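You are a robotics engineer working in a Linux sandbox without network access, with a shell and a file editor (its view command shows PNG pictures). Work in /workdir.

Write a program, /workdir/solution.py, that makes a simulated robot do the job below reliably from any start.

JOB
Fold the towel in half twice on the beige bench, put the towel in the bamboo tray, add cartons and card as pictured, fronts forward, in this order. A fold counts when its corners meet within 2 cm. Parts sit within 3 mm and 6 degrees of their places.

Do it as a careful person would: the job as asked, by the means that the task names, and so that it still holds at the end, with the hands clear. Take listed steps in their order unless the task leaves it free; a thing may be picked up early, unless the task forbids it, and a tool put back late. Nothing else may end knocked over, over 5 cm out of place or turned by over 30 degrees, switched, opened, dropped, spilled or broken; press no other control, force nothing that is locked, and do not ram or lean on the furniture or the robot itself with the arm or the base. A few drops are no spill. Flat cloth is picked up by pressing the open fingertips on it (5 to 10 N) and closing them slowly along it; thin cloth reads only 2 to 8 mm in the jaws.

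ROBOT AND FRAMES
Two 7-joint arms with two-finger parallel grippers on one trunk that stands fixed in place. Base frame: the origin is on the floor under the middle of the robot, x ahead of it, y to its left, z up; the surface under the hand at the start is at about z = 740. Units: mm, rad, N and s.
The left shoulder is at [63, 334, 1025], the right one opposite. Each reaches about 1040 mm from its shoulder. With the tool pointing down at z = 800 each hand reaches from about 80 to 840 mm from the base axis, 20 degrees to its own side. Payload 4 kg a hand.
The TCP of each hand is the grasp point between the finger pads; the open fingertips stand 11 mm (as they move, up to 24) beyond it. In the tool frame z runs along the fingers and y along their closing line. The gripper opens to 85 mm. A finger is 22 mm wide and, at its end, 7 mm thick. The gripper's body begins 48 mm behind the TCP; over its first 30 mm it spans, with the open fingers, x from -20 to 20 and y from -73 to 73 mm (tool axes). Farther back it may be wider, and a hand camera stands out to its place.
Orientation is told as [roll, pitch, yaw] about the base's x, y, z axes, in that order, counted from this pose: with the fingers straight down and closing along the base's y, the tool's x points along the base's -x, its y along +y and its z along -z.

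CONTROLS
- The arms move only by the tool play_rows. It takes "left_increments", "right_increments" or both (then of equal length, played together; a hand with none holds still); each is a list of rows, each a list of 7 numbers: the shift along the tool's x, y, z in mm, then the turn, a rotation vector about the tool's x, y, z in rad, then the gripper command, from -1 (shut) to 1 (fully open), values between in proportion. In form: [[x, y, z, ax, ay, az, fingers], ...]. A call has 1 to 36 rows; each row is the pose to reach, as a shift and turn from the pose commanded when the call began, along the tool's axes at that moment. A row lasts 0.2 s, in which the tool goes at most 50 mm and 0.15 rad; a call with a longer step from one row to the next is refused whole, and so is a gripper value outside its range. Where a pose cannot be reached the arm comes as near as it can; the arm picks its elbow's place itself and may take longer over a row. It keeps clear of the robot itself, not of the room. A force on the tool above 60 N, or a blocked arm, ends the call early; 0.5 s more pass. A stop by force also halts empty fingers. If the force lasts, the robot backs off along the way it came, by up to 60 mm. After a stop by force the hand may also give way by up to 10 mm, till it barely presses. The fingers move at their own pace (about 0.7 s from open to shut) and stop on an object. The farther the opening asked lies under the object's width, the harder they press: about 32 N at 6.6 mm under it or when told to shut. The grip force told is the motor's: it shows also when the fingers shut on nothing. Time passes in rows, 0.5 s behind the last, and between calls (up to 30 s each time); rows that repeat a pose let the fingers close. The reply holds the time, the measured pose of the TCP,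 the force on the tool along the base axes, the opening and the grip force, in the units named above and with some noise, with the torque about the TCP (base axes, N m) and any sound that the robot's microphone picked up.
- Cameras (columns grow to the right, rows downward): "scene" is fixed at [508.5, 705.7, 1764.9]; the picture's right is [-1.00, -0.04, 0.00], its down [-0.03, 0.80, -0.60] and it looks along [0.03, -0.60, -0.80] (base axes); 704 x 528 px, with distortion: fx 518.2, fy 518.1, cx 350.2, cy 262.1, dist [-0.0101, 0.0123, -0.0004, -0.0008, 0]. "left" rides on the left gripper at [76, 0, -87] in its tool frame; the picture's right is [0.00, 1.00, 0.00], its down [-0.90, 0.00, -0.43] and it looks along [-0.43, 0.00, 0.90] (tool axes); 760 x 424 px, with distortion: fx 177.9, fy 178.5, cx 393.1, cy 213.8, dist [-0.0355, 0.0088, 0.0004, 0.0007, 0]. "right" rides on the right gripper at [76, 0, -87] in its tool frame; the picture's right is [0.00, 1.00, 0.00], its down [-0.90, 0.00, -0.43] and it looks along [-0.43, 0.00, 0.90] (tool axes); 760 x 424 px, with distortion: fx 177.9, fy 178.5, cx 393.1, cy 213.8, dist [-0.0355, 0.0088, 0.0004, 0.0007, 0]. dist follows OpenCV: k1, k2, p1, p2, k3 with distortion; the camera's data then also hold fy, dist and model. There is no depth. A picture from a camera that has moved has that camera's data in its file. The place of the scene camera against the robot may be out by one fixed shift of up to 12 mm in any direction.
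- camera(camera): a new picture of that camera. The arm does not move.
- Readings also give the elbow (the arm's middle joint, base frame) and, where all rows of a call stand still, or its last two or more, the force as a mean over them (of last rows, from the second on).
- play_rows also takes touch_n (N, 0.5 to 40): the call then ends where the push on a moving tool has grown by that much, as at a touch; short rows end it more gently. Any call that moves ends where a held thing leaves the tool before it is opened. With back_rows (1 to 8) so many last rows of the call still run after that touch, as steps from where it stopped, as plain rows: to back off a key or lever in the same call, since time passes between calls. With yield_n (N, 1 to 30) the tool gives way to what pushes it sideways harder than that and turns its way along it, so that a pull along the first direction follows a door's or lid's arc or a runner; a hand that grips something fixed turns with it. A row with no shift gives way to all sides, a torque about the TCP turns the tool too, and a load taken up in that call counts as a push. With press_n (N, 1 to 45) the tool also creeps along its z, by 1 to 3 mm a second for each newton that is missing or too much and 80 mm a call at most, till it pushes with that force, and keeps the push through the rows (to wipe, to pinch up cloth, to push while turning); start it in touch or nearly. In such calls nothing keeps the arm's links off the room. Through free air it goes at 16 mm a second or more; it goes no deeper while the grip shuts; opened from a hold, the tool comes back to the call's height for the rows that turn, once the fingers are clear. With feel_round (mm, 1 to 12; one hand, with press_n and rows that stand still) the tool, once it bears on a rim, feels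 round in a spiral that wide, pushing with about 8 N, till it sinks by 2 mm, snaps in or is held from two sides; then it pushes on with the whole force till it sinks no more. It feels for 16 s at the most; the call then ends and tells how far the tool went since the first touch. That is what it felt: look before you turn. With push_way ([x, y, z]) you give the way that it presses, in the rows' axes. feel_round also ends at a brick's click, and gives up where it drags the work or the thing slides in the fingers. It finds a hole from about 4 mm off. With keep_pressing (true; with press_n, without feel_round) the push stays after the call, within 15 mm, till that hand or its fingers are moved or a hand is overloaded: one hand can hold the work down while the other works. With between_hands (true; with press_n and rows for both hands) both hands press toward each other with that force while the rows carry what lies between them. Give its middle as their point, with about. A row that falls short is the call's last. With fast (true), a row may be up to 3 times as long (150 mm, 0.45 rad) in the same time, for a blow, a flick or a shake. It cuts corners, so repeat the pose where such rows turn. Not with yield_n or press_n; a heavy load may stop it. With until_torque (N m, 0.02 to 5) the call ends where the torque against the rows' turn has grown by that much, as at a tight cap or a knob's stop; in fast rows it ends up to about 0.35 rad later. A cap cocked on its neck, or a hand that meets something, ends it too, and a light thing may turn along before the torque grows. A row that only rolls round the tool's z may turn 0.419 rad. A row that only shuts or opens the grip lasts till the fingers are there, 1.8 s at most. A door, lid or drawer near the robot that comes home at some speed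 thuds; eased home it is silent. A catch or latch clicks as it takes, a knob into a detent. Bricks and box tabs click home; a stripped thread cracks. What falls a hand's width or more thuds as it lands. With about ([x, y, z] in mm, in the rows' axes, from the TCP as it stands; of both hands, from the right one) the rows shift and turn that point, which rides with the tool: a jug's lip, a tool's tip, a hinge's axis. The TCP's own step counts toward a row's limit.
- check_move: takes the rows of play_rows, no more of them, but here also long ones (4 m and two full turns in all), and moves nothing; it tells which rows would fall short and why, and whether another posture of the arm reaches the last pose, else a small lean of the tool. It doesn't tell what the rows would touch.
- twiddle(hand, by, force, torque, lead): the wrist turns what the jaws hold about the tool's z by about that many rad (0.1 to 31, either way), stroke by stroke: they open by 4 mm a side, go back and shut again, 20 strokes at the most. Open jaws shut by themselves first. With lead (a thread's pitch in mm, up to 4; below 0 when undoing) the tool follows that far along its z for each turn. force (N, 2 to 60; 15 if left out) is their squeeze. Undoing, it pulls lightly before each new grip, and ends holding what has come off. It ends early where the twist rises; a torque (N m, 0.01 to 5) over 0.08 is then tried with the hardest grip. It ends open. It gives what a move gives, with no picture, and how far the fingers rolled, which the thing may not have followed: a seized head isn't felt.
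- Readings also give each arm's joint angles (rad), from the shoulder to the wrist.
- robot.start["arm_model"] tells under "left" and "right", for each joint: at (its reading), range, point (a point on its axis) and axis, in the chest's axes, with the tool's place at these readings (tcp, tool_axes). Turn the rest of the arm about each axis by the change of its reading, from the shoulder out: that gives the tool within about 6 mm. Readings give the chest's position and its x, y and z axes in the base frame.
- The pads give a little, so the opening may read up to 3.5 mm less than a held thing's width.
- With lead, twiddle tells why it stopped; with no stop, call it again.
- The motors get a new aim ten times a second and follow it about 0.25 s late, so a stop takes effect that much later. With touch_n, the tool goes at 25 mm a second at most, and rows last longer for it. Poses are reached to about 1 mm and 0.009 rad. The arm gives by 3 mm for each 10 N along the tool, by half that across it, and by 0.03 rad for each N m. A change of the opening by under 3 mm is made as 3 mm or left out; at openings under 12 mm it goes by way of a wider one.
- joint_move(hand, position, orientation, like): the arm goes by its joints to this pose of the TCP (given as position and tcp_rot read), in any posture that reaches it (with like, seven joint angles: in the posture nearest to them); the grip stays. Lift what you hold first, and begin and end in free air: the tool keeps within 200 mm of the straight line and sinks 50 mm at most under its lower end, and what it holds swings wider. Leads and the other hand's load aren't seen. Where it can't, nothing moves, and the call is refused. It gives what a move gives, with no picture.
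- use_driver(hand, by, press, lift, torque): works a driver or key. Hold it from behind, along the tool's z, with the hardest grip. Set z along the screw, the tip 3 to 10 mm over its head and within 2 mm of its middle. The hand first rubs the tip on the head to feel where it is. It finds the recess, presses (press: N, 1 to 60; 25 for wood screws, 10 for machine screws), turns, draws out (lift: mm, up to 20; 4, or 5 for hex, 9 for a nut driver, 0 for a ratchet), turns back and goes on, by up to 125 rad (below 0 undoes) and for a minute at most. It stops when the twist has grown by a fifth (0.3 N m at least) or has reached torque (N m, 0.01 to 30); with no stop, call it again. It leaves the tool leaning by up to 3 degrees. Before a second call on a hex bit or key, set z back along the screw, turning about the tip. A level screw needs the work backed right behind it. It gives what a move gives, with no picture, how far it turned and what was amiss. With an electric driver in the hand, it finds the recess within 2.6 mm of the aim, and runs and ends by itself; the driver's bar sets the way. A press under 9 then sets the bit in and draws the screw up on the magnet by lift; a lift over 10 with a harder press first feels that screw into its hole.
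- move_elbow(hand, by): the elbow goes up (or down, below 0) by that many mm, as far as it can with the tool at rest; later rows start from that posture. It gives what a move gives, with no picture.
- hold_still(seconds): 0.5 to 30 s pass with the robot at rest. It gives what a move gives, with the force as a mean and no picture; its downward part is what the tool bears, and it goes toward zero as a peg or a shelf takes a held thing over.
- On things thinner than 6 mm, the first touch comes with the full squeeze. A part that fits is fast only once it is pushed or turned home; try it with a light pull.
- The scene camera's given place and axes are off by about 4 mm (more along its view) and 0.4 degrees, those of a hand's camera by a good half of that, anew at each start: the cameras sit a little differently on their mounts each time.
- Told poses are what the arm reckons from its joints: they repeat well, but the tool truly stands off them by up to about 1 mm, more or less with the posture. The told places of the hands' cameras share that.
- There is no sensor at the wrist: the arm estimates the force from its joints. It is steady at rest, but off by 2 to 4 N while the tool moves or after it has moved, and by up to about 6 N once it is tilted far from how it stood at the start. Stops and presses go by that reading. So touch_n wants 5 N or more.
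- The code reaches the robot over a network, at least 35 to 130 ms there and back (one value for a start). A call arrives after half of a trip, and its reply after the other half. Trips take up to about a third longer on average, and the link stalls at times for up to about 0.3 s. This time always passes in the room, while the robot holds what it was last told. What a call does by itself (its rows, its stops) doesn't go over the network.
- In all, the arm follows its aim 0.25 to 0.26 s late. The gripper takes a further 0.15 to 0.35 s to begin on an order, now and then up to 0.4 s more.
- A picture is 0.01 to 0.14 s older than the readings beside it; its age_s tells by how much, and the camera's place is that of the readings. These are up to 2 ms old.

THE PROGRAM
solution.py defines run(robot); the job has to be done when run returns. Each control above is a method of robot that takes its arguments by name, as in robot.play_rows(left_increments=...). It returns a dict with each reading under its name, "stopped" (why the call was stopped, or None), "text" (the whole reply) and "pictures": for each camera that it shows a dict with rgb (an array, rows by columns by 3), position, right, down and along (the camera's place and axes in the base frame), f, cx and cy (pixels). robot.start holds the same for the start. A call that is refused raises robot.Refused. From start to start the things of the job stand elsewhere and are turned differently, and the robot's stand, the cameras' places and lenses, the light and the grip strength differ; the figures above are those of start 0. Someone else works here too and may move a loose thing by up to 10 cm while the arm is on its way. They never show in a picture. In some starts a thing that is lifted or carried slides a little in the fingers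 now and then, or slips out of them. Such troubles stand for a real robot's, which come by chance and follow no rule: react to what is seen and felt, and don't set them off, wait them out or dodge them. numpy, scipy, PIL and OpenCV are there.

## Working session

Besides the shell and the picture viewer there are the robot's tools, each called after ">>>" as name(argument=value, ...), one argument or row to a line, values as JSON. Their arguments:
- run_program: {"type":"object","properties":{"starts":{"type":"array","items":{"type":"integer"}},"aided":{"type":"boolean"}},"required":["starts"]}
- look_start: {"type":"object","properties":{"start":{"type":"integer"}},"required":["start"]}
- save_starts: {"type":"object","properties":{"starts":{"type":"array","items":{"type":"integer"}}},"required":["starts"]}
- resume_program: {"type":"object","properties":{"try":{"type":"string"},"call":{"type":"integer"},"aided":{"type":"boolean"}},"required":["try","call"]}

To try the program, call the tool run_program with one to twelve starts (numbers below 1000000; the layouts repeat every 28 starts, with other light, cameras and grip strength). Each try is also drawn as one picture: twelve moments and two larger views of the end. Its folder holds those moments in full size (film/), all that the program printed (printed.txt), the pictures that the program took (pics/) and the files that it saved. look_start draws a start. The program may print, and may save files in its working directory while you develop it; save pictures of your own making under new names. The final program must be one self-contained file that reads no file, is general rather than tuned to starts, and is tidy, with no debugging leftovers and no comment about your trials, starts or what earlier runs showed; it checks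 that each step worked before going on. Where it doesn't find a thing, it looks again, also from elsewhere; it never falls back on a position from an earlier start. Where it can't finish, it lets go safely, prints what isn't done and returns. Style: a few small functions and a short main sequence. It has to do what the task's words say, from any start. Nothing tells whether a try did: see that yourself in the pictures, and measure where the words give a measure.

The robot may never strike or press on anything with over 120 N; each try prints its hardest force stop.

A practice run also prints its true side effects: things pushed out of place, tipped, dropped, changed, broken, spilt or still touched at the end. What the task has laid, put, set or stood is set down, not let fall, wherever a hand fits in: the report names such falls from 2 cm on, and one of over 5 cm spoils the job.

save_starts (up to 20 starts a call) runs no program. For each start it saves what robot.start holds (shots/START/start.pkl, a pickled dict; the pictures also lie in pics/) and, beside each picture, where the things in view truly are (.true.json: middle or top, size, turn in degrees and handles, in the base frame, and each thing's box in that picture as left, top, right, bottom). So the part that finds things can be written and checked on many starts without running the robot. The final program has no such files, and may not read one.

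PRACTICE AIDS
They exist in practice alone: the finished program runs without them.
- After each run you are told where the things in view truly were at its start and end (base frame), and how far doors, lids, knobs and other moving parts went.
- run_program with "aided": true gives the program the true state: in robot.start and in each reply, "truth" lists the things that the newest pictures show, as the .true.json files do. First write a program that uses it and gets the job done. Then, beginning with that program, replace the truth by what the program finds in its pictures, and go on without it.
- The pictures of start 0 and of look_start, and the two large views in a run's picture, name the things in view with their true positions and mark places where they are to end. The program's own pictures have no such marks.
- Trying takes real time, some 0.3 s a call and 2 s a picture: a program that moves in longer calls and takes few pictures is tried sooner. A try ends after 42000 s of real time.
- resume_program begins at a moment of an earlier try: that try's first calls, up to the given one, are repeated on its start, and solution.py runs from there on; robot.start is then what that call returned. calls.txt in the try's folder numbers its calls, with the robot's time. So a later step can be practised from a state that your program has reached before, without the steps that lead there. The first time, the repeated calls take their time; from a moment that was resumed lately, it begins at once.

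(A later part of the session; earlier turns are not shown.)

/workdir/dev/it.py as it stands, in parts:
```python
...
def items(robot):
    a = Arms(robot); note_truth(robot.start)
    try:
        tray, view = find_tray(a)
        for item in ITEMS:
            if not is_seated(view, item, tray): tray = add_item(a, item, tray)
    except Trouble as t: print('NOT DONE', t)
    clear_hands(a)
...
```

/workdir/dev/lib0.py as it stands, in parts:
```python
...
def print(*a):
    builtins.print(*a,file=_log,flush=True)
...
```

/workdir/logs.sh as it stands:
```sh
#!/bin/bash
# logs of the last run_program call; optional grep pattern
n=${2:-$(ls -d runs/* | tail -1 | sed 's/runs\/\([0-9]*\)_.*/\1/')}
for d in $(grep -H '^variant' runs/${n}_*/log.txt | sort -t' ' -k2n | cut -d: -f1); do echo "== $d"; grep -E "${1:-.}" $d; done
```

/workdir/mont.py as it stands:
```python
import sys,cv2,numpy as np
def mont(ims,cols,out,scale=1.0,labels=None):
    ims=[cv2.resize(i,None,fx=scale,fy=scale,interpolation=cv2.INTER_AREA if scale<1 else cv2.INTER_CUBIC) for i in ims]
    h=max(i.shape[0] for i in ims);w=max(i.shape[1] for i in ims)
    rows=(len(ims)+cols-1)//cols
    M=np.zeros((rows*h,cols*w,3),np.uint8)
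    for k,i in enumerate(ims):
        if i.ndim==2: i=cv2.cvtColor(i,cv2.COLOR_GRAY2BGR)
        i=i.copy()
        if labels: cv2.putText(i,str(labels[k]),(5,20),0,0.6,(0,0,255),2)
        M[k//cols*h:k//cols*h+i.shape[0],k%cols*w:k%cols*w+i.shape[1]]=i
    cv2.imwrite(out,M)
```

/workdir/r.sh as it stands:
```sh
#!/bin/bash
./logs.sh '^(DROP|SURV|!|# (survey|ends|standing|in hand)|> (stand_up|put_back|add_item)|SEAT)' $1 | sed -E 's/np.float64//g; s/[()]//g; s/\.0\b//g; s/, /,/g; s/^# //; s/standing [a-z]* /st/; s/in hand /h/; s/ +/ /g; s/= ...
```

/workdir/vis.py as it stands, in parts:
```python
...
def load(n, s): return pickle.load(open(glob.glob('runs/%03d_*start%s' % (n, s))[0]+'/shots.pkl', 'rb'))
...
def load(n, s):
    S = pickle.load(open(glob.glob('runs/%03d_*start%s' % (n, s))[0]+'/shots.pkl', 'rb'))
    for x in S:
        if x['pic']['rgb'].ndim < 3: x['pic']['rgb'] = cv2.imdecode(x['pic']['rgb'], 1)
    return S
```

>>> run_program(
  starts=[614,615,616,617,618,619,620,621,622,623],
  aided=true,
)

```text
start 614: the program ran to its end; ended at 316 s after 163 calls; force stops 0; side effects: none; picture: runs/045_start614/film.png
truly, at the start (base frame, mm): towel middle [561.0, 129.0, 743.0], its own corners [[389.0, 270.0, 745.0], [419.0, -43.0, 743.0], [735.0, -10.0, 743.0], [703.0, 301.0, 743.0]], 100% lying open; beige bench top [765.0, -30.0, 740.0], turned -90.0 degrees; bamboo tray top [523.0, -252.0, 745.0], turned -90.0 degrees; price card middle [415.0, -432.0, 776.0], turned -175.0 degrees; small cream carton middle [741.0, -414.0, 785.0], turned -52.0 degrees; large wash carton middle [558.0, -434.0, 807.0], turned -28.0 degrees; price card rest middle [415.0, -432.0, 751.0], turned -175.0 degrees; bamboo tray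 middle [544.0, -252.0, 755.0], turned -90.0 degrees
truly, at the end (base frame, mm): towel middle [523.0, -247.0, 758.0], its own corners [[595.0, -169.0, 748.0], [596.0, -180.0, 767.0], [596.0, -168.0, 759.0], [601.0, -170.0, 753.0]], 25% lying open; beige bench top [765.0, -30.0, 740.0], turned -90.0 degrees; bamboo tray top [523.0, -252.0, 745.0], turned -90.0 degrees; price card middle [415.0, -432.0, 776.0], turned -175.0 degrees; small cream carton middle [642.0, -236.0, 790.0], turned -89.0 degrees; large wash carton middle [661.0, -302.0, 814.0], turned -90.0 degrees; bamboo tray middle [544.0, -252.0, 755.0], turned -90.0 degrees; leaflet middle [990.0, -174.0, 873.0], turned -78.0 degrees; price card rest middle [415.0, -432.0, 751.0], turned -175.0 degrees
NOT DONE a pose was not reached

start 615: the program ran to its end; ended at 427 s after 259 calls; force stops 0; side effects: none; picture: runs/045_start615/film.png
truly, at the start (base frame, mm): towel middle [457.0, 261.0, 743.0], its own corners [[269.0, 380.0, 745.0], [336.0, 74.0, 743.0], [646.0, 144.0, 743.0], [578.0, 449.0, 743.0]], 100% lying open; beige bench top [665.0, 120.0, 740.0], turned -90.0 degrees; bamboo tray top [423.0, -102.0, 745.0], turned -90.0 degrees; price card middle [392.0, -263.0, 776.0], turned -167.0 degrees; small cream carton middle [638.0, -285.0, 785.0], turned 172.0 degrees; large wash carton middle [556.0, -251.0, 807.0], turned -78.0 degrees; bamboo tray middle [444.0, -102.0, 755.0], turned -90.0 degrees; new bud box middle [580.0, -685.0, 778.0], turned -86.0 degrees; leaflet middle [846.0, 16.0, 873.0], turned -98.0 degrees; header card middle [665.0, -539.0, 841.0], turned 0.0 degrees
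truly, at the end (base frame, mm): towel middle [421.0, -102.0, 757.0], its own corners [[493.0, -26.0, 748.0], [498.0, -37.0, 767.0], [496.0, -22.0, 759.0], [501.0, -24.0, 753.0]], 26% lying open; beige bench top [665.0, 120.0, 740.0], turned -90.0 degrees; bamboo tray top [423.0, -102.0, 745.0], turned -90.0 degrees; price card middle [306.0, -102.0, 777.0], turned -90.0 degrees; small cream carton middle [559.0, -58.0, 791.0], turned -90.0 degrees; large wash carton middle [560.0, -150.0, 813.0], turned -90.0 degrees; bamboo tray middle [443.0, -102.0, 755.0], turned -90.0 degrees; price card rest middle [391.0, -261.0, 751.0], turned -166.0 degrees

start 616: the program ran to its end; ended at 484 s after 235 calls; force stops 0; side effects: none; picture: runs/045_start616/film.png
truly, at the start (base frame, mm): towel middle [617.0, 112.0, 743.0], its own corners [[424.0, 221.0, 745.0], [506.0, -81.0, 743.0], [812.0, 4.0, 743.0], [728.0, 306.0, 743.0]], 100% lying open; beige bench top [815.0, -30.0, 740.0], turned -90.0 degrees; bamboo tray top [573.0, -252.0, 745.0], turned -90.0 degrees; price card middle [474.0, -442.0, 776.0], turned 169.0 degrees; small cream carton middle [756.0, -422.0, 785.0], turned 124.0 degrees; large wash carton middle [592.0, -397.0, 807.0], turned -86.0 degrees; price card rest middle [474.0, -442.0, 751.0], turned 169.0 degrees; bamboo tray middle [594.0, -252.0, 755.0], turned -90.0 degrees
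truly, at the end (base frame, mm): towel middle [572.0, -244.0, 757.0], its own corners [[647.0, -165.0, 748.0], [642.0, -174.0, 767.0], [643.0, -162.0, 760.0], [649.0, -165.0, 754.0]], 26% lying open; beige bench top [815.0, -30.0, 740.0], turned -90.0 degrees; bamboo tray top [573.0, -252.0, 745.0], turned -90.0 degrees; price card middle [474.0, -442.0, 776.0], turned 169.0 degrees; small cream carton middle [549.0, -408.0, 785.0], turned -162.0 degrees; large wash carton middle [711.0, -301.0, 813.0], turned -90.0 degrees; price card rest middle [474.0, -442.0, 751.0], turned 169.0 degrees; bamboo tray middle [593.0, -252.0, 755.0], turned -90.0 degrees
NOT DONE the pink carton was not found

start 617: the program ran to its end; ended at 332 s after 182 calls; force stops 0; side effects: none; picture: runs/045_start617/film.png
truly, at the start (base frame, mm): towel middle [524.0, 121.0, 743.0], its own corners [[333.0, 235.0, 745.0], [408.0, -69.0, 743.0], [716.0, 9.0, 743.0], [640.0, 312.0, 743.0]], 100% lying open; beige bench top [715.0, -30.0, 740.0], turned -90.0 degrees; bamboo tray top [473.0, -252.0, 745.0], turned -90.0 degrees; price card middle [403.0, -424.0, 776.0], turned 172.0 degrees; small cream carton middle [722.0, -379.0, 785.0], turned 31.0 degrees; large wash carton middle [497.0, -431.0, 807.0], turned 138.0 degrees; price card rest middle [403.0, -424.0, 751.0], turned 172.0 degrees; bamboo tray middle [494.0, -252.0, 755.0], turned -90.0 degrees; header card middle [715.0, -689.0, 841.0], turned 0.0 degrees
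truly, at the end (base frame, mm): towel middle [471.0, -252.0, 758.0], its own corners [[544.0, -179.0, 748.0], [544.0, -184.0, 767.0], [539.0, -171.0, 759.0], [546.0, -173.0, 754.0]], 25% lying open; beige bench top [715.0, -30.0, 740.0], turned -90.0 degrees; bamboo tray top [473.0, -252.0, 745.0], turned -90.0 degrees; price card middle [355.0, -251.0, 777.0], turned -90.0 degrees; small cream carton middle [609.0, -208.0, 791.0], turned -90.0 degrees; large wash carton middle [610.0, -300.0, 813.0], turned -90.0 degrees; bamboo tray middle [494.0, -252.0, 755.0], turned -90.0 degrees; price card rest middle [403.0, -423.0, 751.0], turned 173.0 degrees

start 618: the program ran to its end; ended at 415 s after 230 calls; force stops 0; side effects: none; picture: runs/045_start618/film.png
truly, at the start (base frame, mm): towel middle [651.0, 139.0, 743.0], its own corners [[453.0, 240.0, 745.0], [549.0, -59.0, 743.0], [851.0, 41.0, 743.0], [753.0, 338.0, 743.0]], 100% lying open; beige bench top [815.0, -30.0, 740.0], turned -90.0 degrees; bamboo tray top [573.0, -252.0, 745.0], turned -90.0 degrees; price card middle [493.0, -417.0, 776.0], turned -179.0 degrees; small cream carton middle [596.0, -431.0, 785.0], turned 150.0 degrees; large wash carton middle [499.0, -487.0, 807.0], turned -133.0 degrees; price card rest middle [493.0, -417.0, 751.0], turned -179.0 degrees; bamboo tray middle [594.0, -252.0, 755.0], turned -90.0 degrees; header card middle [815.0, -689.0, 841.0], turned 0.0 degrees; lane divider middle [815.0, -730.0, 798.0], turned 0.0 degrees
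truly, at the end (base frame, mm): towel middle [574.0, -248.0, 757.0], its own corners [[652.0, -185.0, 748.0], [651.0, -181.0, 767.0], [656.0, -173.0, 759.0], [660.0, -177.0, 752.0]], 26% lying open; beige bench top [815.0, -30.0, 740.0], turned -90.0 degrees; bamboo tray top [573.0, -252.0, 745.0], turned -90.0 degrees; price card middle [455.0, -253.0, 777.0], turned -90.0 degrees; small cream carton middle [709.0, -209.0, 791.0], turned -90.0 degrees; large wash carton middle [710.0, -300.0, 813.0], turned -90.0 degrees; bamboo tray middle [593.0, -252.0, 755.0], turned -90.0 degrees; price card rest middle [490.0, -435.0, 751.0], turned 176.0 degrees

start 619: the program ran to its end; ended at 459 s after 245 calls; force stops 0; side effects: none; picture: runs/045_start619/film.png
truly, at the start (base frame, mm): towel middle [526.0, 126.0, 743.0], its own corners [[338.0, 245.0, 745.0], [405.0, -61.0, 743.0], [715.0, 9.0, 743.0], [647.0, 314.0, 743.0]], 100% lying open; beige bench top [715.0, -30.0, 740.0], turned -90.0 degrees; bamboo tray top [473.0, -252.0, 745.0], turned -90.0 degrees; price card middle [388.0, -424.0, 776.0], turned 162.0 degrees; small cream carton middle [663.0, -411.0, 785.0], turned 87.0 degrees; large wash carton middle [511.0, -423.0, 807.0], turned 144.0 degrees; price card rest middle [388.0, -424.0, 751.0], turned 162.0 degrees; bamboo tray middle [494.0, -252.0, 755.0], turned -90.0 degrees
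truly, at the end (base frame, mm): towel middle [468.0, -253.0, 757.0], its own corners [[537.0, -174.0, 748.0], [543.0, -187.0, 766.0], [535.0, -168.0, 760.0], [542.0, -170.0, 753.0]], 26% lying open; bamboo tray top [473.0, -252.0, 745.0], turned -90.0 degrees; price card middle [355.0, -252.0, 777.0], turned -90.0 degrees; small cream carton middle [609.0, -209.0, 791.0], turned -90.0 degrees; large wash carton middle [609.0, -301.0, 813.0], turned -90.0 degrees; bamboo tray middle [493.0, -252.0, 755.0], turned -90.0 degrees; price card rest middle [387.0, -425.0, 751.0], turned 164.0 degrees

start 620: the program ran to its end; ended at 798 s after 368 calls; force stops 0; side effects: none; picture: runs/045_start620/film.png
truly, at the start (base frame, mm): towel middle [578.0, 143.0, 743.0], its own corners [[384.0, 252.0, 745.0], [468.0, -51.0, 743.0], [772.0, 36.0, 747.0], [688.0, 337.0, 743.0]], 100% lying open; beige bench top [715.0, 20.0, 740.0], turned -90.0 degrees; bamboo tray top [473.0, -202.0, 745.0], turned -90.0 degrees; price card middle [404.0, -374.0, 776.0], turned -147.0 degrees; small cream carton middle [732.0, -422.0, 785.0], turned -94.0 degrees; large wash carton middle [579.0, -371.0, 807.0], turned -95.0 degrees; new bud box middle [630.0, -785.0, 778.0], turned -86.0 degrees; bamboo tray middle [494.0, -202.0, 755.0], turned -90.0 degrees; header card middle [715.0, -639.0, 841.0], turned 0.0 degrees; price card rest middle [404.0, -374.0, 751.0], turned -147.0 degrees
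truly, at the end (base frame, mm): towel middle [472.0, -190.0, 758.0], its own corners [[536.0, -108.0, 748.0], [540.0, -119.0, 767.0], [542.0, -105.0, 759.0], [540.0, -106.0, 753.0]], 24% lying open; beige bench top [715.0, 20.0, 740.0], turned -90.0 degrees; bamboo tray top [471.0, -191.0, 745.0], turned -88.0 degrees; price card middle [404.0, -374.0, 776.0], turned -147.0 degrees; small cream carton middle [813.0, -305.0, 760.0], turned -71.0 degrees; large wash carton middle [609.0, -236.0, 813.0], turned -88.0 degrees; bamboo tray middle [491.0, -191.0, 755.0], turned -88.0 degrees; price card rest middle [404.0, -374.0, 751.0], turned -147.0 degrees
NOT DONE the pink carton has slipped out

start 621: the program ran to its end; ended at 20 s after 10 calls; force stops 0; side effects: none; picture: runs/045_start621/film.png
truly, at the start (base frame, mm): towel middle [650.0, 209.0, 743.0], its own corners [[480.0, 353.0, 745.0], [505.0, 40.0, 743.0], [822.0, 67.0, 743.0], [795.0, 379.0, 743.0]], 100% lying open; beige bench top [865.0, 20.0, 740.0], turned -90.0 degrees; bamboo tray top [623.0, -202.0, 745.0], turned -90.0 degrees; price card middle [555.0, -375.0, 776.0], turned 157.0 degrees; small cream carton middle [759.0, -373.0, 785.0], turned 21.0 degrees; large wash carton middle [654.0, -386.0, 807.0], turned -5.0 degrees; price card rest middle [555.0, -375.0, 751.0], turned 157.0 degrees
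truly, at the end (base frame, mm): towel middle [650.0, 209.0, 743.0], its own corners [[480.0, 353.0, 745.0], [505.0, 40.0, 743.0], [822.0, 67.0, 743.0], [795.0, 379.0, 743.0]], 100% lying open; beige bench top [865.0, 20.0, 740.0], turned -90.0 degrees; bamboo tray top [623.0, -202.0, 745.0], turned -90.0 degrees; price card middle [555.0, -375.0, 776.0], turned 157.0 degrees; small cream carton middle [759.0, -373.0, 785.0], turned 21.0 degrees; large wash carton middle [654.0, -386.0, 807.0], turned -5.0 degrees; bamboo tray middle [644.0, -202.0, 755.0], turned -90.0 degrees; price card rest middle [555.0, -375.0, 751.0], turned 157.0 degrees; leaflet middle [1079.0, -138.0, 873.0], turned -94.0 degrees
NOT DONE a pose was not reached

start 622: the program ran to its end; ended at 15 s after 8 calls; force stops 0; side effects: none; picture: runs/045_start622/film.png
truly, at the start (base frame, mm): towel middle [623.0, 165.0, 743.0], its own corners [[454.0, 309.0, 745.0], [478.0, -4.0, 743.0], [795.0, 23.0, 743.0], [768.0, 335.0, 743.0]], 100% lying open; beige bench top [765.0, 20.0, 740.0], turned -90.0 degrees; bamboo tray top [523.0, -202.0, 745.0], turned -90.0 degrees; price card middle [552.0, -389.0, 776.0], turned 165.0 degrees; small cream carton middle [698.0, -366.0, 785.0], turned -73.0 degrees; large wash carton middle [422.0, -434.0, 807.0], turned -178.0 degrees; price card rest middle [552.0, -389.0, 751.0], turned 165.0 degrees; bamboo tray middle [544.0, -202.0, 755.0], turned -90.0 degrees
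truly, at the end (base frame, mm): towel middle [623.0, 165.0, 743.0], its own corners [[454.0, 309.0, 745.0], [478.0, -4.0, 743.0], [795.0, 23.0, 743.0], [768.0, 335.0, 743.0]], 100% lying open; beige bench top [765.0, 20.0, 740.0], turned -90.0 degrees; bamboo tray top [523.0, -202.0, 745.0], turned -90.0 degrees; price card middle [552.0, -389.0, 776.0], turned 165.0 degrees; bamboo tray middle [544.0, -202.0, 755.0], turned -90.0 degrees; leaflet middle [925.0, -77.0, 873.0], turned -94.0 degrees; price card rest middle [552.0, -389.0, 751.0], turned 165.0 degrees
NOT DONE a pose was not reached

start 623: the program ran to its end; ended at 404 s after 225 calls; force stops 0; side effects: none; picture: runs/045_start623/film.png
truly, at the start (base frame, mm): towel middle [504.0, 204.0, 743.0], its own corners [[318.0, 326.0, 745.0], [381.0, 18.0, 743.0], [692.0, 84.0, 743.0], [627.0, 390.0, 743.0]], 100% lying open; beige bench top [665.0, 20.0, 740.0], turned -90.0 degrees; bamboo tray top [423.0, -202.0, 745.0], turned -90.0 degrees; price card middle [328.0, -382.0, 776.0], turned -167.0 degrees; small cream carton middle [472.0, -424.0, 785.0], turned -136.0 degrees; large wash carton middle [609.0, -399.0, 807.0], turned -103.0 degrees; new bud box middle [580.0, -785.0, 778.0], turned -86.0 degrees; bamboo tray middle [444.0, -202.0, 755.0], turned -90.0 degrees; header card middle [665.0, -639.0, 841.0], turned 0.0 degrees; lane divider middle [665.0, -680.0, 798.0], turned 0.0 degrees; new bud box middle [668.0, -785.0, 778.0], turned 93.0 degrees; price card rest middle [328.0, -382.0, 751.0], turned -167.0 degrees; card rest middle [665.0, -660.0, 755.0], turned 0.0 degrees
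truly, at the end (base frame, mm): towel middle [424.0, -200.0, 759.0], its own corners [[497.0, -131.0, 748.0], [503.0, -138.0, 766.0], [500.0, -124.0, 759.0], [502.0, -125.0, 753.0]], 25% lying open; beige bench top [665.0, 20.0, 740.0], turned -90.0 degrees; bamboo tray top [423.0, -202.0, 745.0], turned -90.0 degrees; price card middle [306.0, -202.0, 777.0], turned -90.0 degrees; small cream carton middle [559.0, -159.0, 791.0], turned -90.0 degrees; large wash carton middle [560.0, -250.0, 813.0], turned -90.0 degrees; bamboo tray middle [444.0, -202.0, 755.0], turned -90.0 degrees; price card rest middle [328.0, -382.0, 751.0], turned -166.0 degrees
```

```bash
cd /workdir && for s in 621 622; do echo == $s; cut -c1-330 runs/045_start$s/log.txt; done; echo == 614; tail -n 22 runs/045_start614/log.txt | cut -c1-260
```

```text
== 621
variant 6
  [4] l [400,540,1020,90,0,0] e=[-0.4,-0.4,0.1,0.0,-0.1,-0.3] F=[0.0,-0.2,0.7] w=85.1 ff=0.1 q7=2.2 q3=0.2 []  
  [8] r [480,-330,1040,-90,0,0] e=[0.2,0.1,-0.2,-0.0,0.1,-0.1] F=[-2.0,0.2,2.0] w=85.1 ff=0.0 q7=1.2 q3=2.0 []  
  pic 0 right view:lookout
  [10] r [640,-260,969,-90,0,0] e=[-0.7,0.4,-0.6,-0.0,-0.4,0.2] F=[-1.2,1.0,3.3] w=85.1 ff=0.0 q7=1.1 q3=2.2 []  
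  pic 1 right view:lookout
> find_tray = (<621.7,-200.6,739.0|0.1>,)
  [14] l [691,318,1008,90,-22,0] e=[-1.1,1.3,-1.8,0.2,0.3,0.3] F=[-2.1,0.4,0.0] w=85.1 ff=0.1 q7=1.7 q3=0.0 []  
  pic 2 left view:find_towel
  [17] l [651,371,1040,90,-22,0] e=[0.5,-0.7,-0.0,-0.1,-0.1,-0.1] F=[-1.0,0.3,0.9] w=85.1 ff=0.1 q7=1.8 q3=-0.0 []  
  pic 3 left view:find_towel
> find_towel = <650.9,208.8,740.0|5.1>[323.0,320.0]
  [20] l [642,343,939,94,-22,-1] e=[2.5,9.1,34.3,-1.6,-0.4,0.7] F=[-1.9,-1.3,1.5] w=85.1 ff=0.0 q7=1.9 q3=0.0 | r [654,-46,929,-87,14,1] e=[-7.9,-129.6,24.7,-1.9,-8.1,-0.9] F=[-1.1,0.3,0.2] w=85.1 ff=0.0 q7=0.8 q3=1.7 [] a pose was not reached NOTE ['right hand out of reach, approached as far as the arm can: row 6 (row 6: joint 
! fold_towel a pose was not reached
== 622
variant 5
  [3] l [401,540,1021,90,0,0] e=[0.9,0.1,0.7,-0.1,-0.1,0.0] F=[-1.5,0.5,0.2] w=85.3 ff=0.0 q7=2.3 q3=0.6 []  
  [7] r [480,-330,1040,-90,0,0] e=[-0.5,-0.1,-0.4,-0.0,-0.0,-0.2] F=[-2.1,-0.7,0.5] w=85.3 ff=0.0 q7=1.1 q3=1.9 []  
  pic 0 right view:lookout
  [9] r [541,-260,970,-90,0,0] e=[0.1,0.5,-0.2,-0.0,-0.1,0.2] F=[-3.6,0.2,0.3] w=85.3 ff=0.1 q7=0.9 q3=2.1 []  
  pic 1 right view:lookout
> find_tray = (<521.9,-200.5,740.5|0.1>,)
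  [12] l [592,317,1010,90,-22,0] e=[0.4,0.2,-0.7,0.2,0.2,-0.1] F=[-0.4,1.0,-0.1] w=85.3 ff=0.1 q7=2.0 q3=0.4 []  
  pic 2 left view:find_towel
> find_towel = <625.4,164.1,740.0|5.6>[324.0,320.0]
  [15] l [615,291,904,95,-22,-2] e=[-0.2,0.7,0.1,-0.3,0.1,0.0] F=[-0.1,2.1,0.6] w=85.3 ff=0.0 q7=2.0 q3=0.4 | r [630,10,911,-86,20,2] e=[-7.7,-29.5,6.9,-0.8,-1.8,-0.3] F=[-3.0,-1.7,-1.6] w=85.3 ff=0.1 q7=0.7 q3=1.7 [] a pose was not reached NOTE ['right hand out of reach, approached as far as the arm can: row 8 (row 8: joint 1 a
! fold_towel a pose was not reached
== 614
  [291] r [618,-247,997,-160,-2,3] e=[0.8,-0.1,0.3,-0.1,0.0,0.0] F=[-0.4,1.2,-0.1] w=85.1 ff=0.1 q7=0.3 q3=0.3 []  
  [293] r [544,-310,1060,-160,-2,3] e=[0.2,1.0,0.2,0.0,0.0,0.0] F=[1.2,2.0,1.2] w=85.1 ff=0.0 q7=0.4 q3=0.3 []  
  [299] r [543,-310,969,-90,0,0] e=[-0.8,-1.1,-0.1,-0.0,-0.1,-0.1] F=[-0.9,1.1,1.1] w=85.1 ff=0.1 q7=1.5 q3=-0.0 []  
  pic 42 right view:lookout
> find_tray = (<523.1,-250.4,739.2|0.3>,)
> is_seated pink = False
SEAT pink False [-18, -27, 0] yaw -89.0 tilt 90
> neighbours pink = ([660.0, -300.0, 812.0],[434.0, -425.0, 776.0])
  [302] r [654,-227,939,-160,0,0] e=[-0.0,1.0,-0.9,-0.0,-0.4,-0.0] F=[0.1,0.6,0.9] w=85.1 ff=0.1 q7=0.3 q3=0.3 []  
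  pic 43 right view:lookout
  [308] r [617,-228,941,-20,0,0] e=[0.2,-0.0,0.9,0.3,0.4,0.3] F=[1.1,0.7,0.8] w=85.1 ff=0.2 q7=2.5 q3=-0.3 []  
  pic 44 right view:lookout
# survey [np.float64(0.46), np.float64(0.62), np.float64(0.99), np.float64(0.98)]
# ends [[0.01, 0.01], [0.1, 0.11]]
> survey pink = (pink,<596.6,-237.3,788.6|1.2>)
SURV pink ([40.0, 66.0, 90.0], [642.0, -236.0, 789.0], 90) true [642.0, -237.0, 790.0] 90
> find_item pink = (pink,<596.6,-237.3,788.6|1.2>)
  [314] r [666,-240,876,-179,-2,11] e=[5.3,-4.5,25.5,-0.6,-1.3,-2.1] F=[-2.1,-2.6,36.6] w=81.2 ff=0.0 q7=-0.0 q3=0.3 [] a pose was not reached 
! pick a pose was not reached
  [315] r [666,-238,876,-179,-2,12] e=[0.1,2.0,-0.1,-0.1,-0.3,0.1] F=[-2.5,-1.6,38.0] w=81.2 ff=0.0 q7=-0.0 q3=0.3 []  
  [316] r [663,-238,911,-179,0,13] e=[-3.2,0.1,-25.9,0.6,1.5,1.7] F=[-1.1,2.9,-1.3] w=85.1 ff=0.1 q7=-0.0 q3=0.3 [] a pose was not reached 
! add_item a pose was not reached
```

```bash
cd /workdir && ./r.sh 045 1500
```

```text
614;st0.92 1;DROP blue 6 [-25,60,-20] yaw -166 tilt 90;survey [0.94,0.95,0.94,0.95];ends [[-0.15,-0.07],[0.14,0.18]];SURV blue [44,44,135],[635,-241,791],90 true [635,-242,792] 90;h0.84 [-0.8 -2. -1.8];h0.81 [ 0.8 0.7 -2.4];> stand_up blue;Sb 0;survey [0.97,0.98,0.97,0.98];SURV blue None true [539,-42,807] 0;st0.95 1;h0.88 [-1.7 -0.7 -1.1];h0.82 [ 0.1 -1.4 -0.6];h0.79 [ 0. -1.5 -1.3];h0.78 [-0.1 -1.5 -1.3];h0.79 [-0. -1.5 -1.3];h0.66 [-0.1 -4.1 -1.1];SEAT blue True [1,2,0] yaw -90 tilt 0;> add_item blue;st0.95 1;DROP pink 10 [-51,-40,15] yaw -70 tilt 30;survey [0.53,0.32,0.99,1];ends [[1,0.12],[1,0.01]];SURV pink [40,66,90],[609,-249,804],29 true [609,-250,805] 30;! carry the pink carton has slipped out;! stand_up the pink carton has slipped out;Sp 90;survey [0.46,0.62,0.99,0.98];ends [[0.01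,0.01],[0.1,0.11]];SURV pink [40,66,90],[642,-236,789],90 true [642,-237,790] 90;! pick a pose was not reached;! add_item a pose was not reached;
617;st0.93 0.99;DROP blue 6 [-17,60,-20] yaw 176 tilt 90;survey [0.9,0.91,0.9,0.91];ends [[0.19,0.15],[1.17,1.29]];SURV blue [44,44,135],[592,-242,791],91 true [593,-242,792] 90;h0.79 [-0.2 -2.8 -3.2];h0.77 [ 2.1 0.8 -3.1];> stand_up blue;Sb 0;survey [0.84,0.85,0.84,0.85];SURV blue None true [538,-43,807] 0;st0.93 1;h0.93 [-0.2 0.7 -1.7];h0.8 [-0.3 -0.2 1.6];h0.8 [-0.1 -0.8 -1.2];h0.78 [-0.1 -1.1 -1.1];h0.8 [ 0.1 -0.7 -1.2];h0.7 [-0.1 -6.4 -0.7];SEAT blue True [0,2,0] yaw -90 tilt 0;> add_item blue;st0.96 1;st0.94 1;h0.78 [-0.3 1.6 -3.8];h0.79 [-0.3 -1.2 -2. ];h0.81 [-0.3 -1.5 -2.7];h0.79 [-0.2 -1.7 -2.8];h0.8 [-0.1 -1.3 -2.9];h0.61 [ 0. 0.3 -3.4];SEAT pink True [-1,2,1] yaw -90 tilt 0;> add_item pink;st0.87 0.82;SEAT yellow True [0,1,1] yaw -90 tilt 0;> add_item yellow;
616;st0.92 1;DROP blue 7 [115,39,-50] yaw -93 tilt 90;st0.56 0.49;survey [0.95,0.95,0.95,0.95];ends [[-0.07,-0.06],[0.11,0.11]];SURV blue [44,44,135],[825,-263,763],91 true [824,-263,762] 90;h0.7 [11.4 -0.8 -2.5];h1 [ 0.6 0. -1.4];> stand_up blue;Sb 0;survey [0.91,0.91,0.91,0.91];SURV blue None true [538,-43,807] 0;st0.95 1;h0.8 [ 0.6 -0.2 -28.4];! carry the blue carton has slid in the fingers;> put_back blue;Sb 0;survey [0.92,0.92,0.92,0.92];SURV blue None true [539,-44,807] 0;st0.94 1;h0.95 [ 0.5 -0.9 0.6];h0.83 [-0.2 -0.9 0.7];h0.81 [-0.3 -0.4 0.5];h0.84 [-0. -0.9 0.7];h0.84 [-0.1 -0.8 0.5];h0.67 [-0.2 -0.9 0.6];SEAT blue True [2,1,0] yaw -90 tilt 0;> add_item blue;st0.94 1;DROP pink 6 [-160,-198,-5] yaw -162 tilt 180;st0.96 1;st0.96 0.93;survey [0.73,0.83,0.95,0.74];SURV pink None true [549,-408,785] 180;st0.97 1;st0.96 1;survey [0.92,0.66,0.92,0.94];SURV pink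 None true [549,-408,785] 180;st0.97 1;st0.96 1;st0.96 0.99;survey [0.84,0.93,0.95,0.7];SURV pink None true [549,-408,785] 180;st0.97 1;st0.96 1;st0.95 0.99;survey [0.72,0.7,0.95,0.72];SURV pink None true [549,-408,785] 180;st0.96 1;survey [0.6,0.64,0.94,0.56];SURV pink None true [549,-408,785] 180;st0.96 1;st0.97 1;st0.95 0.95;survey [0.71,0.68,0.95,0.93];SURV pink None true [549,-408,785] 180;! find_item the pink carton was not found;! add_item the pink carton was not found;
620;st0.91 0.67;DROP blue 3 [44,-157,-50] yaw -79 tilt 90;st0.63 0.21;survey [0.8,0.79,0.8,0.79];ends [[0.21,0.17],[0.01,-0.04]];SURV blue [44,44,135],[654,-410,760],90 true [654,-409,762] 90;! pick the blue carton is not between the fingers;Sb 90;survey [0.9,0.9,0.9,0.9];ends [[0.18,0.16],[-0.07,-0.05]];SURV blue [44,44,135],[651,-411,760],89 true [651,-410,762] 90;h0.31 [ 2. -6.4 -2.5];! carry the blue carton is not seen in the fingers;! stand_up the blue carton is not seen in the fingers;> put_back blue;Sb 90;survey [0.9,0.88,0.9,0.88];ends [[0.19,0.16],[-0.16,-0.06]];SURV blue [44,44,135],[650,-411,760],90 true [650,-410,762] 90;h0.29 [ 2.9 -8.3 2.2];! carry the blue carton is not seen in the fingers;! stand_up the blue carton is not seen in the fingers;> put_back blue;Sb 90;survey [0.89,0.88,0.89,0.88];ends [[0.18,0.15],[-0.12,-0.04]];SURV blue [44,44,135],[650,-410,760],89 true [650,-409,762] 90;h0.99 [-0.6 2.2 -0.1];! carry stopped in row 16 right hand: the held thing left the tool; the commanded pose is now the measured one;! stand_up stopped in row 16 right hand: the held thing left the tool; the commanded pose is now the measured ;Sb 90;survey [0.8,0.8,0.8,0.8];ends [[-0.07,-0],[-0.05,0.19]];SURV blue [44,44,135],[688,-325,762],90 true [690,-325,762] 90;! pick the blue carton is not between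 the fingers;Sb 90;survey [0.87,0.87,0.87,0.87];ends [[-0.09,-0.08],[0.13,0.19]];SURV blue [44,44,135],[737,-262,762],89 true [738,-262,762] 90;h0.63 [-1.2 -1.4 -2.1];h0.64 [ 1.3 
623;st0.81 0.93;DROP blue 3 [56,-205,-50] yaw 88 tilt 90;survey [0.76,0.78,0.76,0.78];ends [[0.25,0.17],[-0.15,-0.1]];SURV blue [44,44,135],[616,-459,760],91 true [616,-457,762] 90;h0.79 [ 1.1 3.9 -0.7];h0.72 [-1.1 -0.2 -3.6];> stand_up blue;Sb 0;survey [0.94,0.95,0.94,0.95];SURV blue None true [539,8,807] 0;st0.95 1;h0.92 [ 0.8 0.2 -1.2];h0.79 [-0.2 -0.6 -0.9];h0.84 [-0.2 -0.8 -0.9];h0.81 [-0.1 -0.6 -0.9];h0.78 [-0.2 -0.7 -0.9];h0.69 [-0.3 -0.3 -0.7];SEAT blue True [0,1,0] yaw -90 tilt 0;> add_item blue;st0.94 1;DROP pink 8 [-54,-20,22] yaw -101 tilt 16;survey [0.93,0.5,0.76,0.93];ends [[1.07,0.01],[0.02,0]];SURV pink [40,66,90],[507,-180,813],17 true [506,-180,812] 16;h0.85 [-0.2 -0.2 -2.7];h0.89 [ 0.6 0.2 -2.5];> stand_up pink;Sp 0;survey [0.92,0.92,0.92,0.93];SURV pink None true [542,9,785] 0;st0.97 1;h0.78 [-0.4 0.9 -2.4];h0.74 [-0.2 -0.7 -2.2];h0.79 [-0.1 -0.7 -2.4];h0.77 [-0.1 -0.9 -2.1];h0.55 [-0. 0.1 -1.5];SEAT pink True [-1,1,1] yaw -90 tilt 0;> add_item pink;st0.89 0.95;SEAT yellow True [1,0,1] yaw -90 tilt 2;> add_item yellow;
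622;! fold_towel a pose was not reached;
621;! fold_towel a pose was not reached;
619;st0.92 0.99;DROP blue 3 [-170,11,-26] yaw 59 tilt 90;survey [0.61,0.63,0.61,0.63];ends [[-0.11,-0.06],[0.12,0.18]];SURV blue [44,44,135],[439,-291,785],90 true [440,-291,786] 90;h0.4 [ 1.7 -1.2 -0.8];! carry the blue carton is not seen in the fingers;! stand_up the blue carton is not seen in the fingers;> put_back blue;Sb 90;survey [0.6,0.59,0.6,0.59];ends [[0.11,0.17],[-0.1,-0.07]];SURV blue [44,44,135],[439,-292,785],89 true [440,-293,786] 90;h0.4 [ 2.1 -1.8 -0.4];! carry the blue carton is not seen in the fingers;! stand_up the blue carton is not seen in the fingers;> put_back blue;Sb 90;survey [0.61,0.6,0.61,0.6];ends [[0.09,0.21],[-0.08,-0.07]];SURV blue [44,44,135],[439,-293,785],89 true [440,-294,786] 90;h0.42 [ 2.2 -1.7 0.4];h0.78 [-0.3 -0.1 -3. ];> stand_up blue;Sb 0;survey [0.39,0.9,0.39,0.9];SURV blue None true [538,-40,807] 0;st0.95 1;h0.86 [ 0.6 0.4 -0.9];h0.73 [-0.1 -0.1 0.8];h0.75 [-0.1 -0.2 0.6];h0.69 [-0. -5.1 0.8];SEAT blue True [-1,1,0] yaw -90 tilt 0;> add_item blue;st0.94 1;DROP pink 6 [-188,-167,-2] yaw -130 tilt 94;st0.58 0.2;survey [0.54,0.43,0.98,0.99];ends [[0.1,0.11],[0.03,0.01]];SURV pink [40,66,90],[421,-376,787],94 true [422,-377,788] 94;h0.72 [-1.1 1.4 -0.8];h0.68 [ 2. 1. -1.7];> stand_up pink;Sp 0;survey [0.9,0.9,0.9,0.9];SURV pink None true [538,-41,785] 0;st0.92 1;h0.73 [ 0.7 -1.1 -2.6];h0.78 [ 0.1 -1.1 -2.3];h0.77 [ 0.2 -1.2 -2.7];h0.77 [ 0.1 -1.2 -2.5];h0.76 [ 0.2 -1.6 -3.2];h0.6 [ 0.1 -0.3 -2.1];SEAT pink True [-1,1,1] yaw -90 tilt 0;>
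615;st0.82 0.78;st0.82 0.81;h0.92 [ 0. -0.4 -0.7];h0.88 [-0.2 -0.3 -0.6];h0.84 [-0.2 -0.3 -0.7];h0.72 [-0.1 -5.3 -0.3];SEAT blue True [0,2,0] yaw -90 tilt 0;> add_item blue;st0.94 0.96;DROP pink 7 [-168,-126,14] yaw -90 tilt 35;survey [0.99,0.98,0.36,0.31];ends [[0.05,0.03],[0.01,0.01]];SURV pink [66,40,90],[392,-186,803],34 true [392,-186,804] 35;h0.81 [-0.2 0.5 0.7];h0.92 [ 2.4 0.8 -5.5];> stand_up pink;Sp 0;survey [0.93,0.69,0.95,0.82];SURV pink None true [541,110,785] 0;st0.93 0.73;h0.91 [ -1.4 -0.8 -46. ];! carry the pink carton has slid in the fingers;> put_back pink;Sp 0;survey [0.93,0.69,0.93,0.8];SURV pink None true [539,110,785] 0;st0.92 0.71;! carry stopped in row 5 right hand: the held thing left the tool; the commanded pose is now the measured one;Sp 0;survey [0.92,0.65,0.91,0.84];SURV pink None true [537,103,785] 0;st0.93 0.77;! carry stopped in row 5 right hand: the held thing left the tool; the commanded pose is now the measured one;Sp 0;survey [0.92,0.91,0.92,0.81];SURV pink None true [534,101,785] 0;st0.92 0.72;h0.84 [ 0.7 -0.1 -1.3];h0.89 [-0. -1.1 -6.7];h0.89 [-0.1 -1.2 -7. ];h0.89 [-0.1 -1.4 -7. ];h0.91 [-0.1 -1. -6.8];h0.75 [-0.1 -1.8 -6.5];SEAT pink True [-1,2,1] yaw -90 tilt 0;> add_item pink;st0.92 0.95;SEAT yellow True [2,0,1] yaw -90 tilt 3;> add_item yellow;
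618;st0.88 1;DROP blue 5 [-176,-24,-22] yaw 90 tilt 94;survey [0.67,0.43,0.67,0.43];ends [[-0.04,-0.05],[0.06,0.18]];SURV blue [44,44,135],[534,-326,791],92 true [534,-326,790] 94;h0.71 [-0.3 -0.9 0.8];h0.94 [ 4.3 2. -1.6];> stand_up blue;Sb 0;survey [1,0.32,1,0.32];SURV blue None true [539,-41,807] 0;st0.97 1;h0.98 [-0.1 -0. 0.1];h0.94 [-0.1 -0.2 0.1];h0.98 [-0. -0.1 0.1];h0.87 [-0.1 -0.1 0.3];h0.7 [-0. -0.5 0.3];SEAT blue True [0,2,0] yaw -90 tilt 0;> add_item blue;st0.97 1;DROP pink 8 [-49,-23,23] yaw -122 tilt 9;survey [0.99,0.38,0.99,0.99];ends [[0.01,0.01],[0,0.01]];SURV pink [66,40,90],[662,-233,814],5 true [661,-233,813] 9;h0.89 [-1. -1.2 1.5];h0.85 [1.5 0.5 1.4];> stand_up pink;Sp 0;survey [0.89,0.77,0.94,0.95];SURV pink None true [541,-40,785] 0;st0.87 1;h0.87 [ 1. 0.5 -0.4];h0.77 [-0.1 -1.3 -0.2];h0.82 [-0.1 -0.5 -0.3];h0.85 [ 0. -0.8 -0.1];h0.71 [-0. -1. 0.3];SEAT pink True [-1,1,1] yaw -90 tilt 0;> add_item pink;st0.91 0.83;SEAT yellow True [1,-1,1] yaw -90 tilt 1;> add_item yellow;
```

```bash
cd /workdir && for s in 621 622; do echo == $s; grep -n "out of reach" runs/045_start$s/log.txt | sed 's/.*NOTE//' ; tail -n 5 runs/045_start$s/calls.txt | cut -c1-700; done; ls runs/045_start621; grep -l "out of reach" runs/0[34]*/log.txt | wc -l; grep -h "out of reach" runs/0[34]*/log.txt | cut -c1-400 | head -20
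```

```text
== 621
 ['right hand out of reach, approached as far as the arm can: row 6 (row 6: joint 1 at its end (1 is at the shoulder); short by 45.0 mm and 0.052 rad)']
6 14.3 s play_rows
7 14.4 s camera
8 16.8 s play_rows
9 16.9 s camera
10 19.6 s play_rows
== 622
 ['right hand out of reach, approached as far as the arm can: row 8 (row 8: joint 1 at its end (1 is at the shoulder); short by 31.0 mm and 0.035 rad)']
4 9.4 s play_rows
5 9.5 s camera
6 12.1 s play_rows
7 12.1 s camera
8 15.4 s play_rows
calls.txt
film
film.png
log.txt
pics
printed.txt
shots.pkl
solution.py
11
  [183] r [605,-142,920,-72,-3,24] e=[-99.5,-49.0,84.7,17.3,0.8,-8.7] F=[0.9,0.8,-1.4] w=85.1 ff=0.0 q7=1.5 q3=-0.1 [] a pose was not reached NOTE ['right hand out of reach, approached as far as the arm can: row 11 (row 11: joint 6 at its end (1 is at the shoulder); short by 10.0 mm and 0.122 rad)']
  [185] r [605,-142,928,-72,-3,24] e=[-0.5,-0.1,-54.7,-0.1,0.1,-0.2] F=[0.0,0.9,-1.9] w=64.4 ff=0.0 q7=1.5 q3=-0.1 [] a pose was not reached NOTE ['right hand out of reach, approached as far as the arm can: row 1 (row 1: joint 6 at its end (1 is at the shoulder); short by 8.0 mm and 0.0 rad)']
  [236] r [540,6,940,-181,0,0] e=[1.4,-52.7,-0.4,89.2,0.3,-0.1] F=[1.4,-1.6,0.5] w=84.0 ff=0.0 q7=-3.1 q3=2.0 [] a pose was not reached NOTE ['right hand out of reach, approached as far as the arm can: row 15 (row 15: joint 6, 7 at its end (1 is at the shoulder); short by 5.0 mm and 0.105 rad)']
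  [336] r [578,-161,919,-2,-5,29] e=[6.1,-3.8,33.6,-2.6,0.5,-4.7] F=[-2.9,-0.6,1.4] w=85.2 ff=0.0 q7=2.7 q3=-0.5 [] a pose was not reached NOTE ['right hand out of reach, approached as far as the arm can: row 7 (row 7: joint 6 at its end (1 is at the shoulder); short by 8.0 mm and 0.087 rad)']
  [338] r [577,-161,937,-2,-4,28] e=[-1.1,-0.5,-43.1,0.1,0.5,-0.6] F=[-2.3,0.6,0.1] w=60.4 ff=0.1 q7=2.8 q3=-0.2 [] a pose was not reached NOTE ['right hand out of reach, approached as far as the arm can: row 2 (row 2: joint 6 at its end (1 is at the shoulder); short by 14.0 mm and 0.017 rad)']
  [188] r [535,-137,1060,-160,26,-72] e=[-8.3,174.2,-0.3,0.0,-0.3,0.1] F=[0.9,-0.1,1.0] w=63.9 ff=0.1 q7=0.4 q3=-0.9 [] a pose was not reached NOTE ['right hand out of reach, approached as far as the arm can: row 7 (row 7: joint 4 at its end (1 is at the shoulder); short by 40.0 mm and 0.0 rad)']
  [193] r [545,-95,1060,-160,31,-85] e=[-49.1,216.6,0.5,0.1,0.1,0.0] F=[3.0,-0.7,0.2] w=64.1 ff=0.0 q7=0.8 q3=-1.1 [] a pose was not reached NOTE ['right hand out of reach, approached as far as the arm can: row 7 (row 7: joint 4 at its end (1 is at the shoulder); short by 26.0 mm and 0.0 rad)']
  [184] r [522,-119,1061,-160,26,-72] e=[30.6,192.3,0.8,-0.0,-0.3,0.2] F=[-4.9,3.4,-2.1] w=64.0 ff=0.1 q7=1.0 q3=-1.5 [] a pose was not reached NOTE ['right hand out of reach, approached as far as the arm can: row 7 (row 7: joint 4 at its end (1 is at the shoulder); short by 40.0 mm and 0.0 rad)']
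  [246] r [522,-112,1061,-160,26,-71] e=[30.2,197.7,0.9,0.2,-0.2,0.2] F=[4.2,-0.5,-2.5] w=63.7 ff=0.1 q7=0.2 q3=-0.5 [] a pose was not reached NOTE ['right hand out of reach, approached as far as the arm can: row 6 (row 6: joint 4 at its end (1 is at the shoulder); short by 6.0 mm and 0.0 rad)']
  [374] r [504,-86,1061,-160,26,-73] e=[12.9,224.0,0.9,-0.4,-0.2,-0.2] F=[5.9,-0.4,-0.8] w=84.7 ff=0.1 q7=0.9 q3=-1.5 [] a pose was not reached NOTE ['right hand out of reach, approached as far as the arm can: row 6 (row 6: joint 4 at its end (1 is at the shoulder); short by 11.0 mm and 0.0 rad)']
  [374] r [522,-54,1059,-160,30,-85] e=[28.9,196.0,-0.7,-0.2,-0.3,-0.1] F=[2.2,1.4,-1.4] w=64.4 ff=0.1 q7=-0.0 q3=0.1 [] a pose was not reached NOTE ['right hand out of reach, approached as far as the arm can: row 5 (row 5: joint 4 at its end (1 is at the shoulder); short by 20.0 mm and 0.0 rad)']
  [20] l [642,343,939,94,-22,-1] e=[2.5,9.1,34.3,-1.6,-0.4,0.7] F=[-1.9,-1.3,1.5] w=85.1 ff=0.0 q7=1.9 q3=0.0 | r [654,-46,929,-87,14,1] e=[-7.9,-129.6,24.7,-1.9,-8.1,-0.9] F=[-1.1,0.3,0.2] w=85.1 ff=0.0 q7=0.8 q3=1.7 [] a pose was not reached NOTE ['right hand out of reach, approached as far as the arm can: row 6 (row 6: joint 1 at its end (1 is at the shoulder); short by 45.0 mm and 0.052 rad)']
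  [15] l [615,291,904,95,-22,-2] e=[-0.2,0.7,0.1,-0.3,0.1,0.0] F=[-0.1,2.1,0.6] w=85.3 ff=0.0 q7=2.0 q3=0.4 | r [630,10,911,-86,20,2] e=[-7.7,-29.5,6.9,-0.8,-1.8,-0.3] F=[-3.0,-1.7,-1.6] w=85.3 ff=0.1 q7=0.7 q3=1.7 [] a pose was not reached NOTE ['right hand out of reach, approached as far as the arm can: row 8 (row 8: joint 1 at its end (1 is at the shoulder); short by 31.0 mm and 0.035 rad)']
  [191] r [501,-91,1061,-160,26,-72] e=[59.2,171.5,1.4,-0.1,-0.1,0.1] F=[0.1,1.1,0.3] w=64.0 ff=0.1 q7=0.9 q3=-1.5 [] a pose was not reached NOTE ['right hand out of reach, approached as far as the arm can: row 7 (row 7: joint 4 at its end (1 is at the shoulder); short by 20.0 mm and 0.0 rad)']
```

```bash
cd /workdir && python3 - <<'E'
import pickle,glob,numpy as np
d=pickle.load(open(sorted(glob.glob('shots/*/start.pkl'))[0],'rb'))
for h in ('left','right'):
    m=d['arm_model'][h]
    print(h, m if not isinstance(m,dict) else {k:v for k,v in m.items()})
E
cat dv.py
```

```text
left {'at': [0.70686, 0.33824, -0.09896, 1.46974, 0.03299, 1.3364, 2.33455], 'range': [[-3.05433, 3.05433], [-2.19911, 2.19911], [-3.05433, 3.05433], [0.03491, 2.53073], [-3.05433, 3.05433], [-2.04204, 2.04204], [-3.05433, 3.05433]], 'point': [[60.0, 330.0, -128.4], [63.5, 334.1, 0.0], [120.7, 293.6, 198.5], [169.2, 243.8, 397.1], [304.6, 92.9, 348.7], [375.7, 18.3, 324.0], [375.3, 18.2, 156.6]], 'axis': [[0.0, 0.0, -1.0], [0.6495, 0.7604, 0.0], [0.2523, -0.2155, 0.9434], [0.7172, 0.6961, -0.0328], [0.6718, -0.7031, -0.2333], [0.7229, 0.691, -0.0008], [-0.0013, 0.0003, -1.0]], 'slides': [False, False, False, False, False, False, False], 'tcp': [375.2, 18.2, 14.5], 'tool_axes': [[-1.0, 0.001, 0.0013], [0.001, 1.0, 0.0003], [-0.0013, 0.0003, -1.0]]}
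right {'at': [0.62308, 0.45728, 1.25664, 1.45159, -0.43389, 1.54252, -2.52724], 'range': [[-3.05433, 3.05433], [-2.19911, 2.19911], [-3.05433, 3.05433], [0.03491, 2.53073], [-3.05433, 3.05433], [-2.04204, 2.04204], [-3.05433, 3.05433]], 'point': [[60.0, -330.0, -128.4], [63.1, -334.4, 0.0], [142.3, -285.4, 188.8], [221.0, -226.4, 374.9], [394.6, -341.6, 366.2], [481.3, -402.4, 363.2], [481.3, -402.1, 195.7]], 'axis': [[0.0, 0.0, 1.0], [-0.5835, 0.8121, 0.0], [-0.3585, -0.2576, -0.8973], [0.5126, 0.749, -0.4198], [-0.8173, 0.5755, 0.0287], [0.5758, 0.8176, 0.0004], [0.0001, -0.0006, 1.0]], 'slides': [False, False, False, False, False, False, False], 'tcp': [481.3, -402.1, 53.7], 'tool_axes': [[-1.0, -0.0008, 0.0001], [-0.0008, 1.0, 0.0006], [-0.0001, 0.0006, -1.0]]}
import glob as _g
exec(''.join(open(f).read() for f in sorted(_g.glob('src/[a-f]_*.py'))))
from vis import load, th
from mont import mont
np.set_printoptions(precision=2,suppress=True,linewidth=200)
def views(S):
    M={};G={}
    for x in S:
        h=x['cam']
        if h=='scene': x['v']=View(x['pic']); continue
        if h not in M and x['width'][h]>84: M.update(camera_mount(h,x['pic'],x['pose'][h]))
        if h not in G: G.update(white_balance(h,View(x['pic'],x['pose'][h])))
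        x['v']=View(x['pic'],x['pose'][h],M.get(h),x['width'][h],G.get(h,1))
    return M
def note(*a): pass
def draw(v,shape,pl,crop=None,sc=3,reach=2.5):
    uv=np.vstack([v.pixels(carried(pl,p[1])) for p in shape])
    x0,y0=np.maximum(uv.min(0)-12,0).astype(int); x1,y1=(uv.max(0)+12).astype(int)
    if crop: x0,y0,x1,y1=crop
    im=cv2.resize(np.nan_to_num(v.rgb[y0:y1,x0:x1,::-1]).astype('u1'),None,fx=sc,fy=sc,interpolation=cv2.INTER_CUBIC).copy()
    for part in shape:
        m,n,aim,st,_=edge_marks(v,part,pl,reach); uv=v.pixels(carried(pl,m))
        for q,w,k in zip(uv,aim,st):
            cv2.circle(im,tuple(((q-[x0,y0]+.5)*sc).astype(int)),1,(0,0,255),-1)
            if k>0: cv2.circle(im,tuple(((w-[x0,y0]+.5)*sc).astype(int)),1,(0,255,0),-1)
    return im
```

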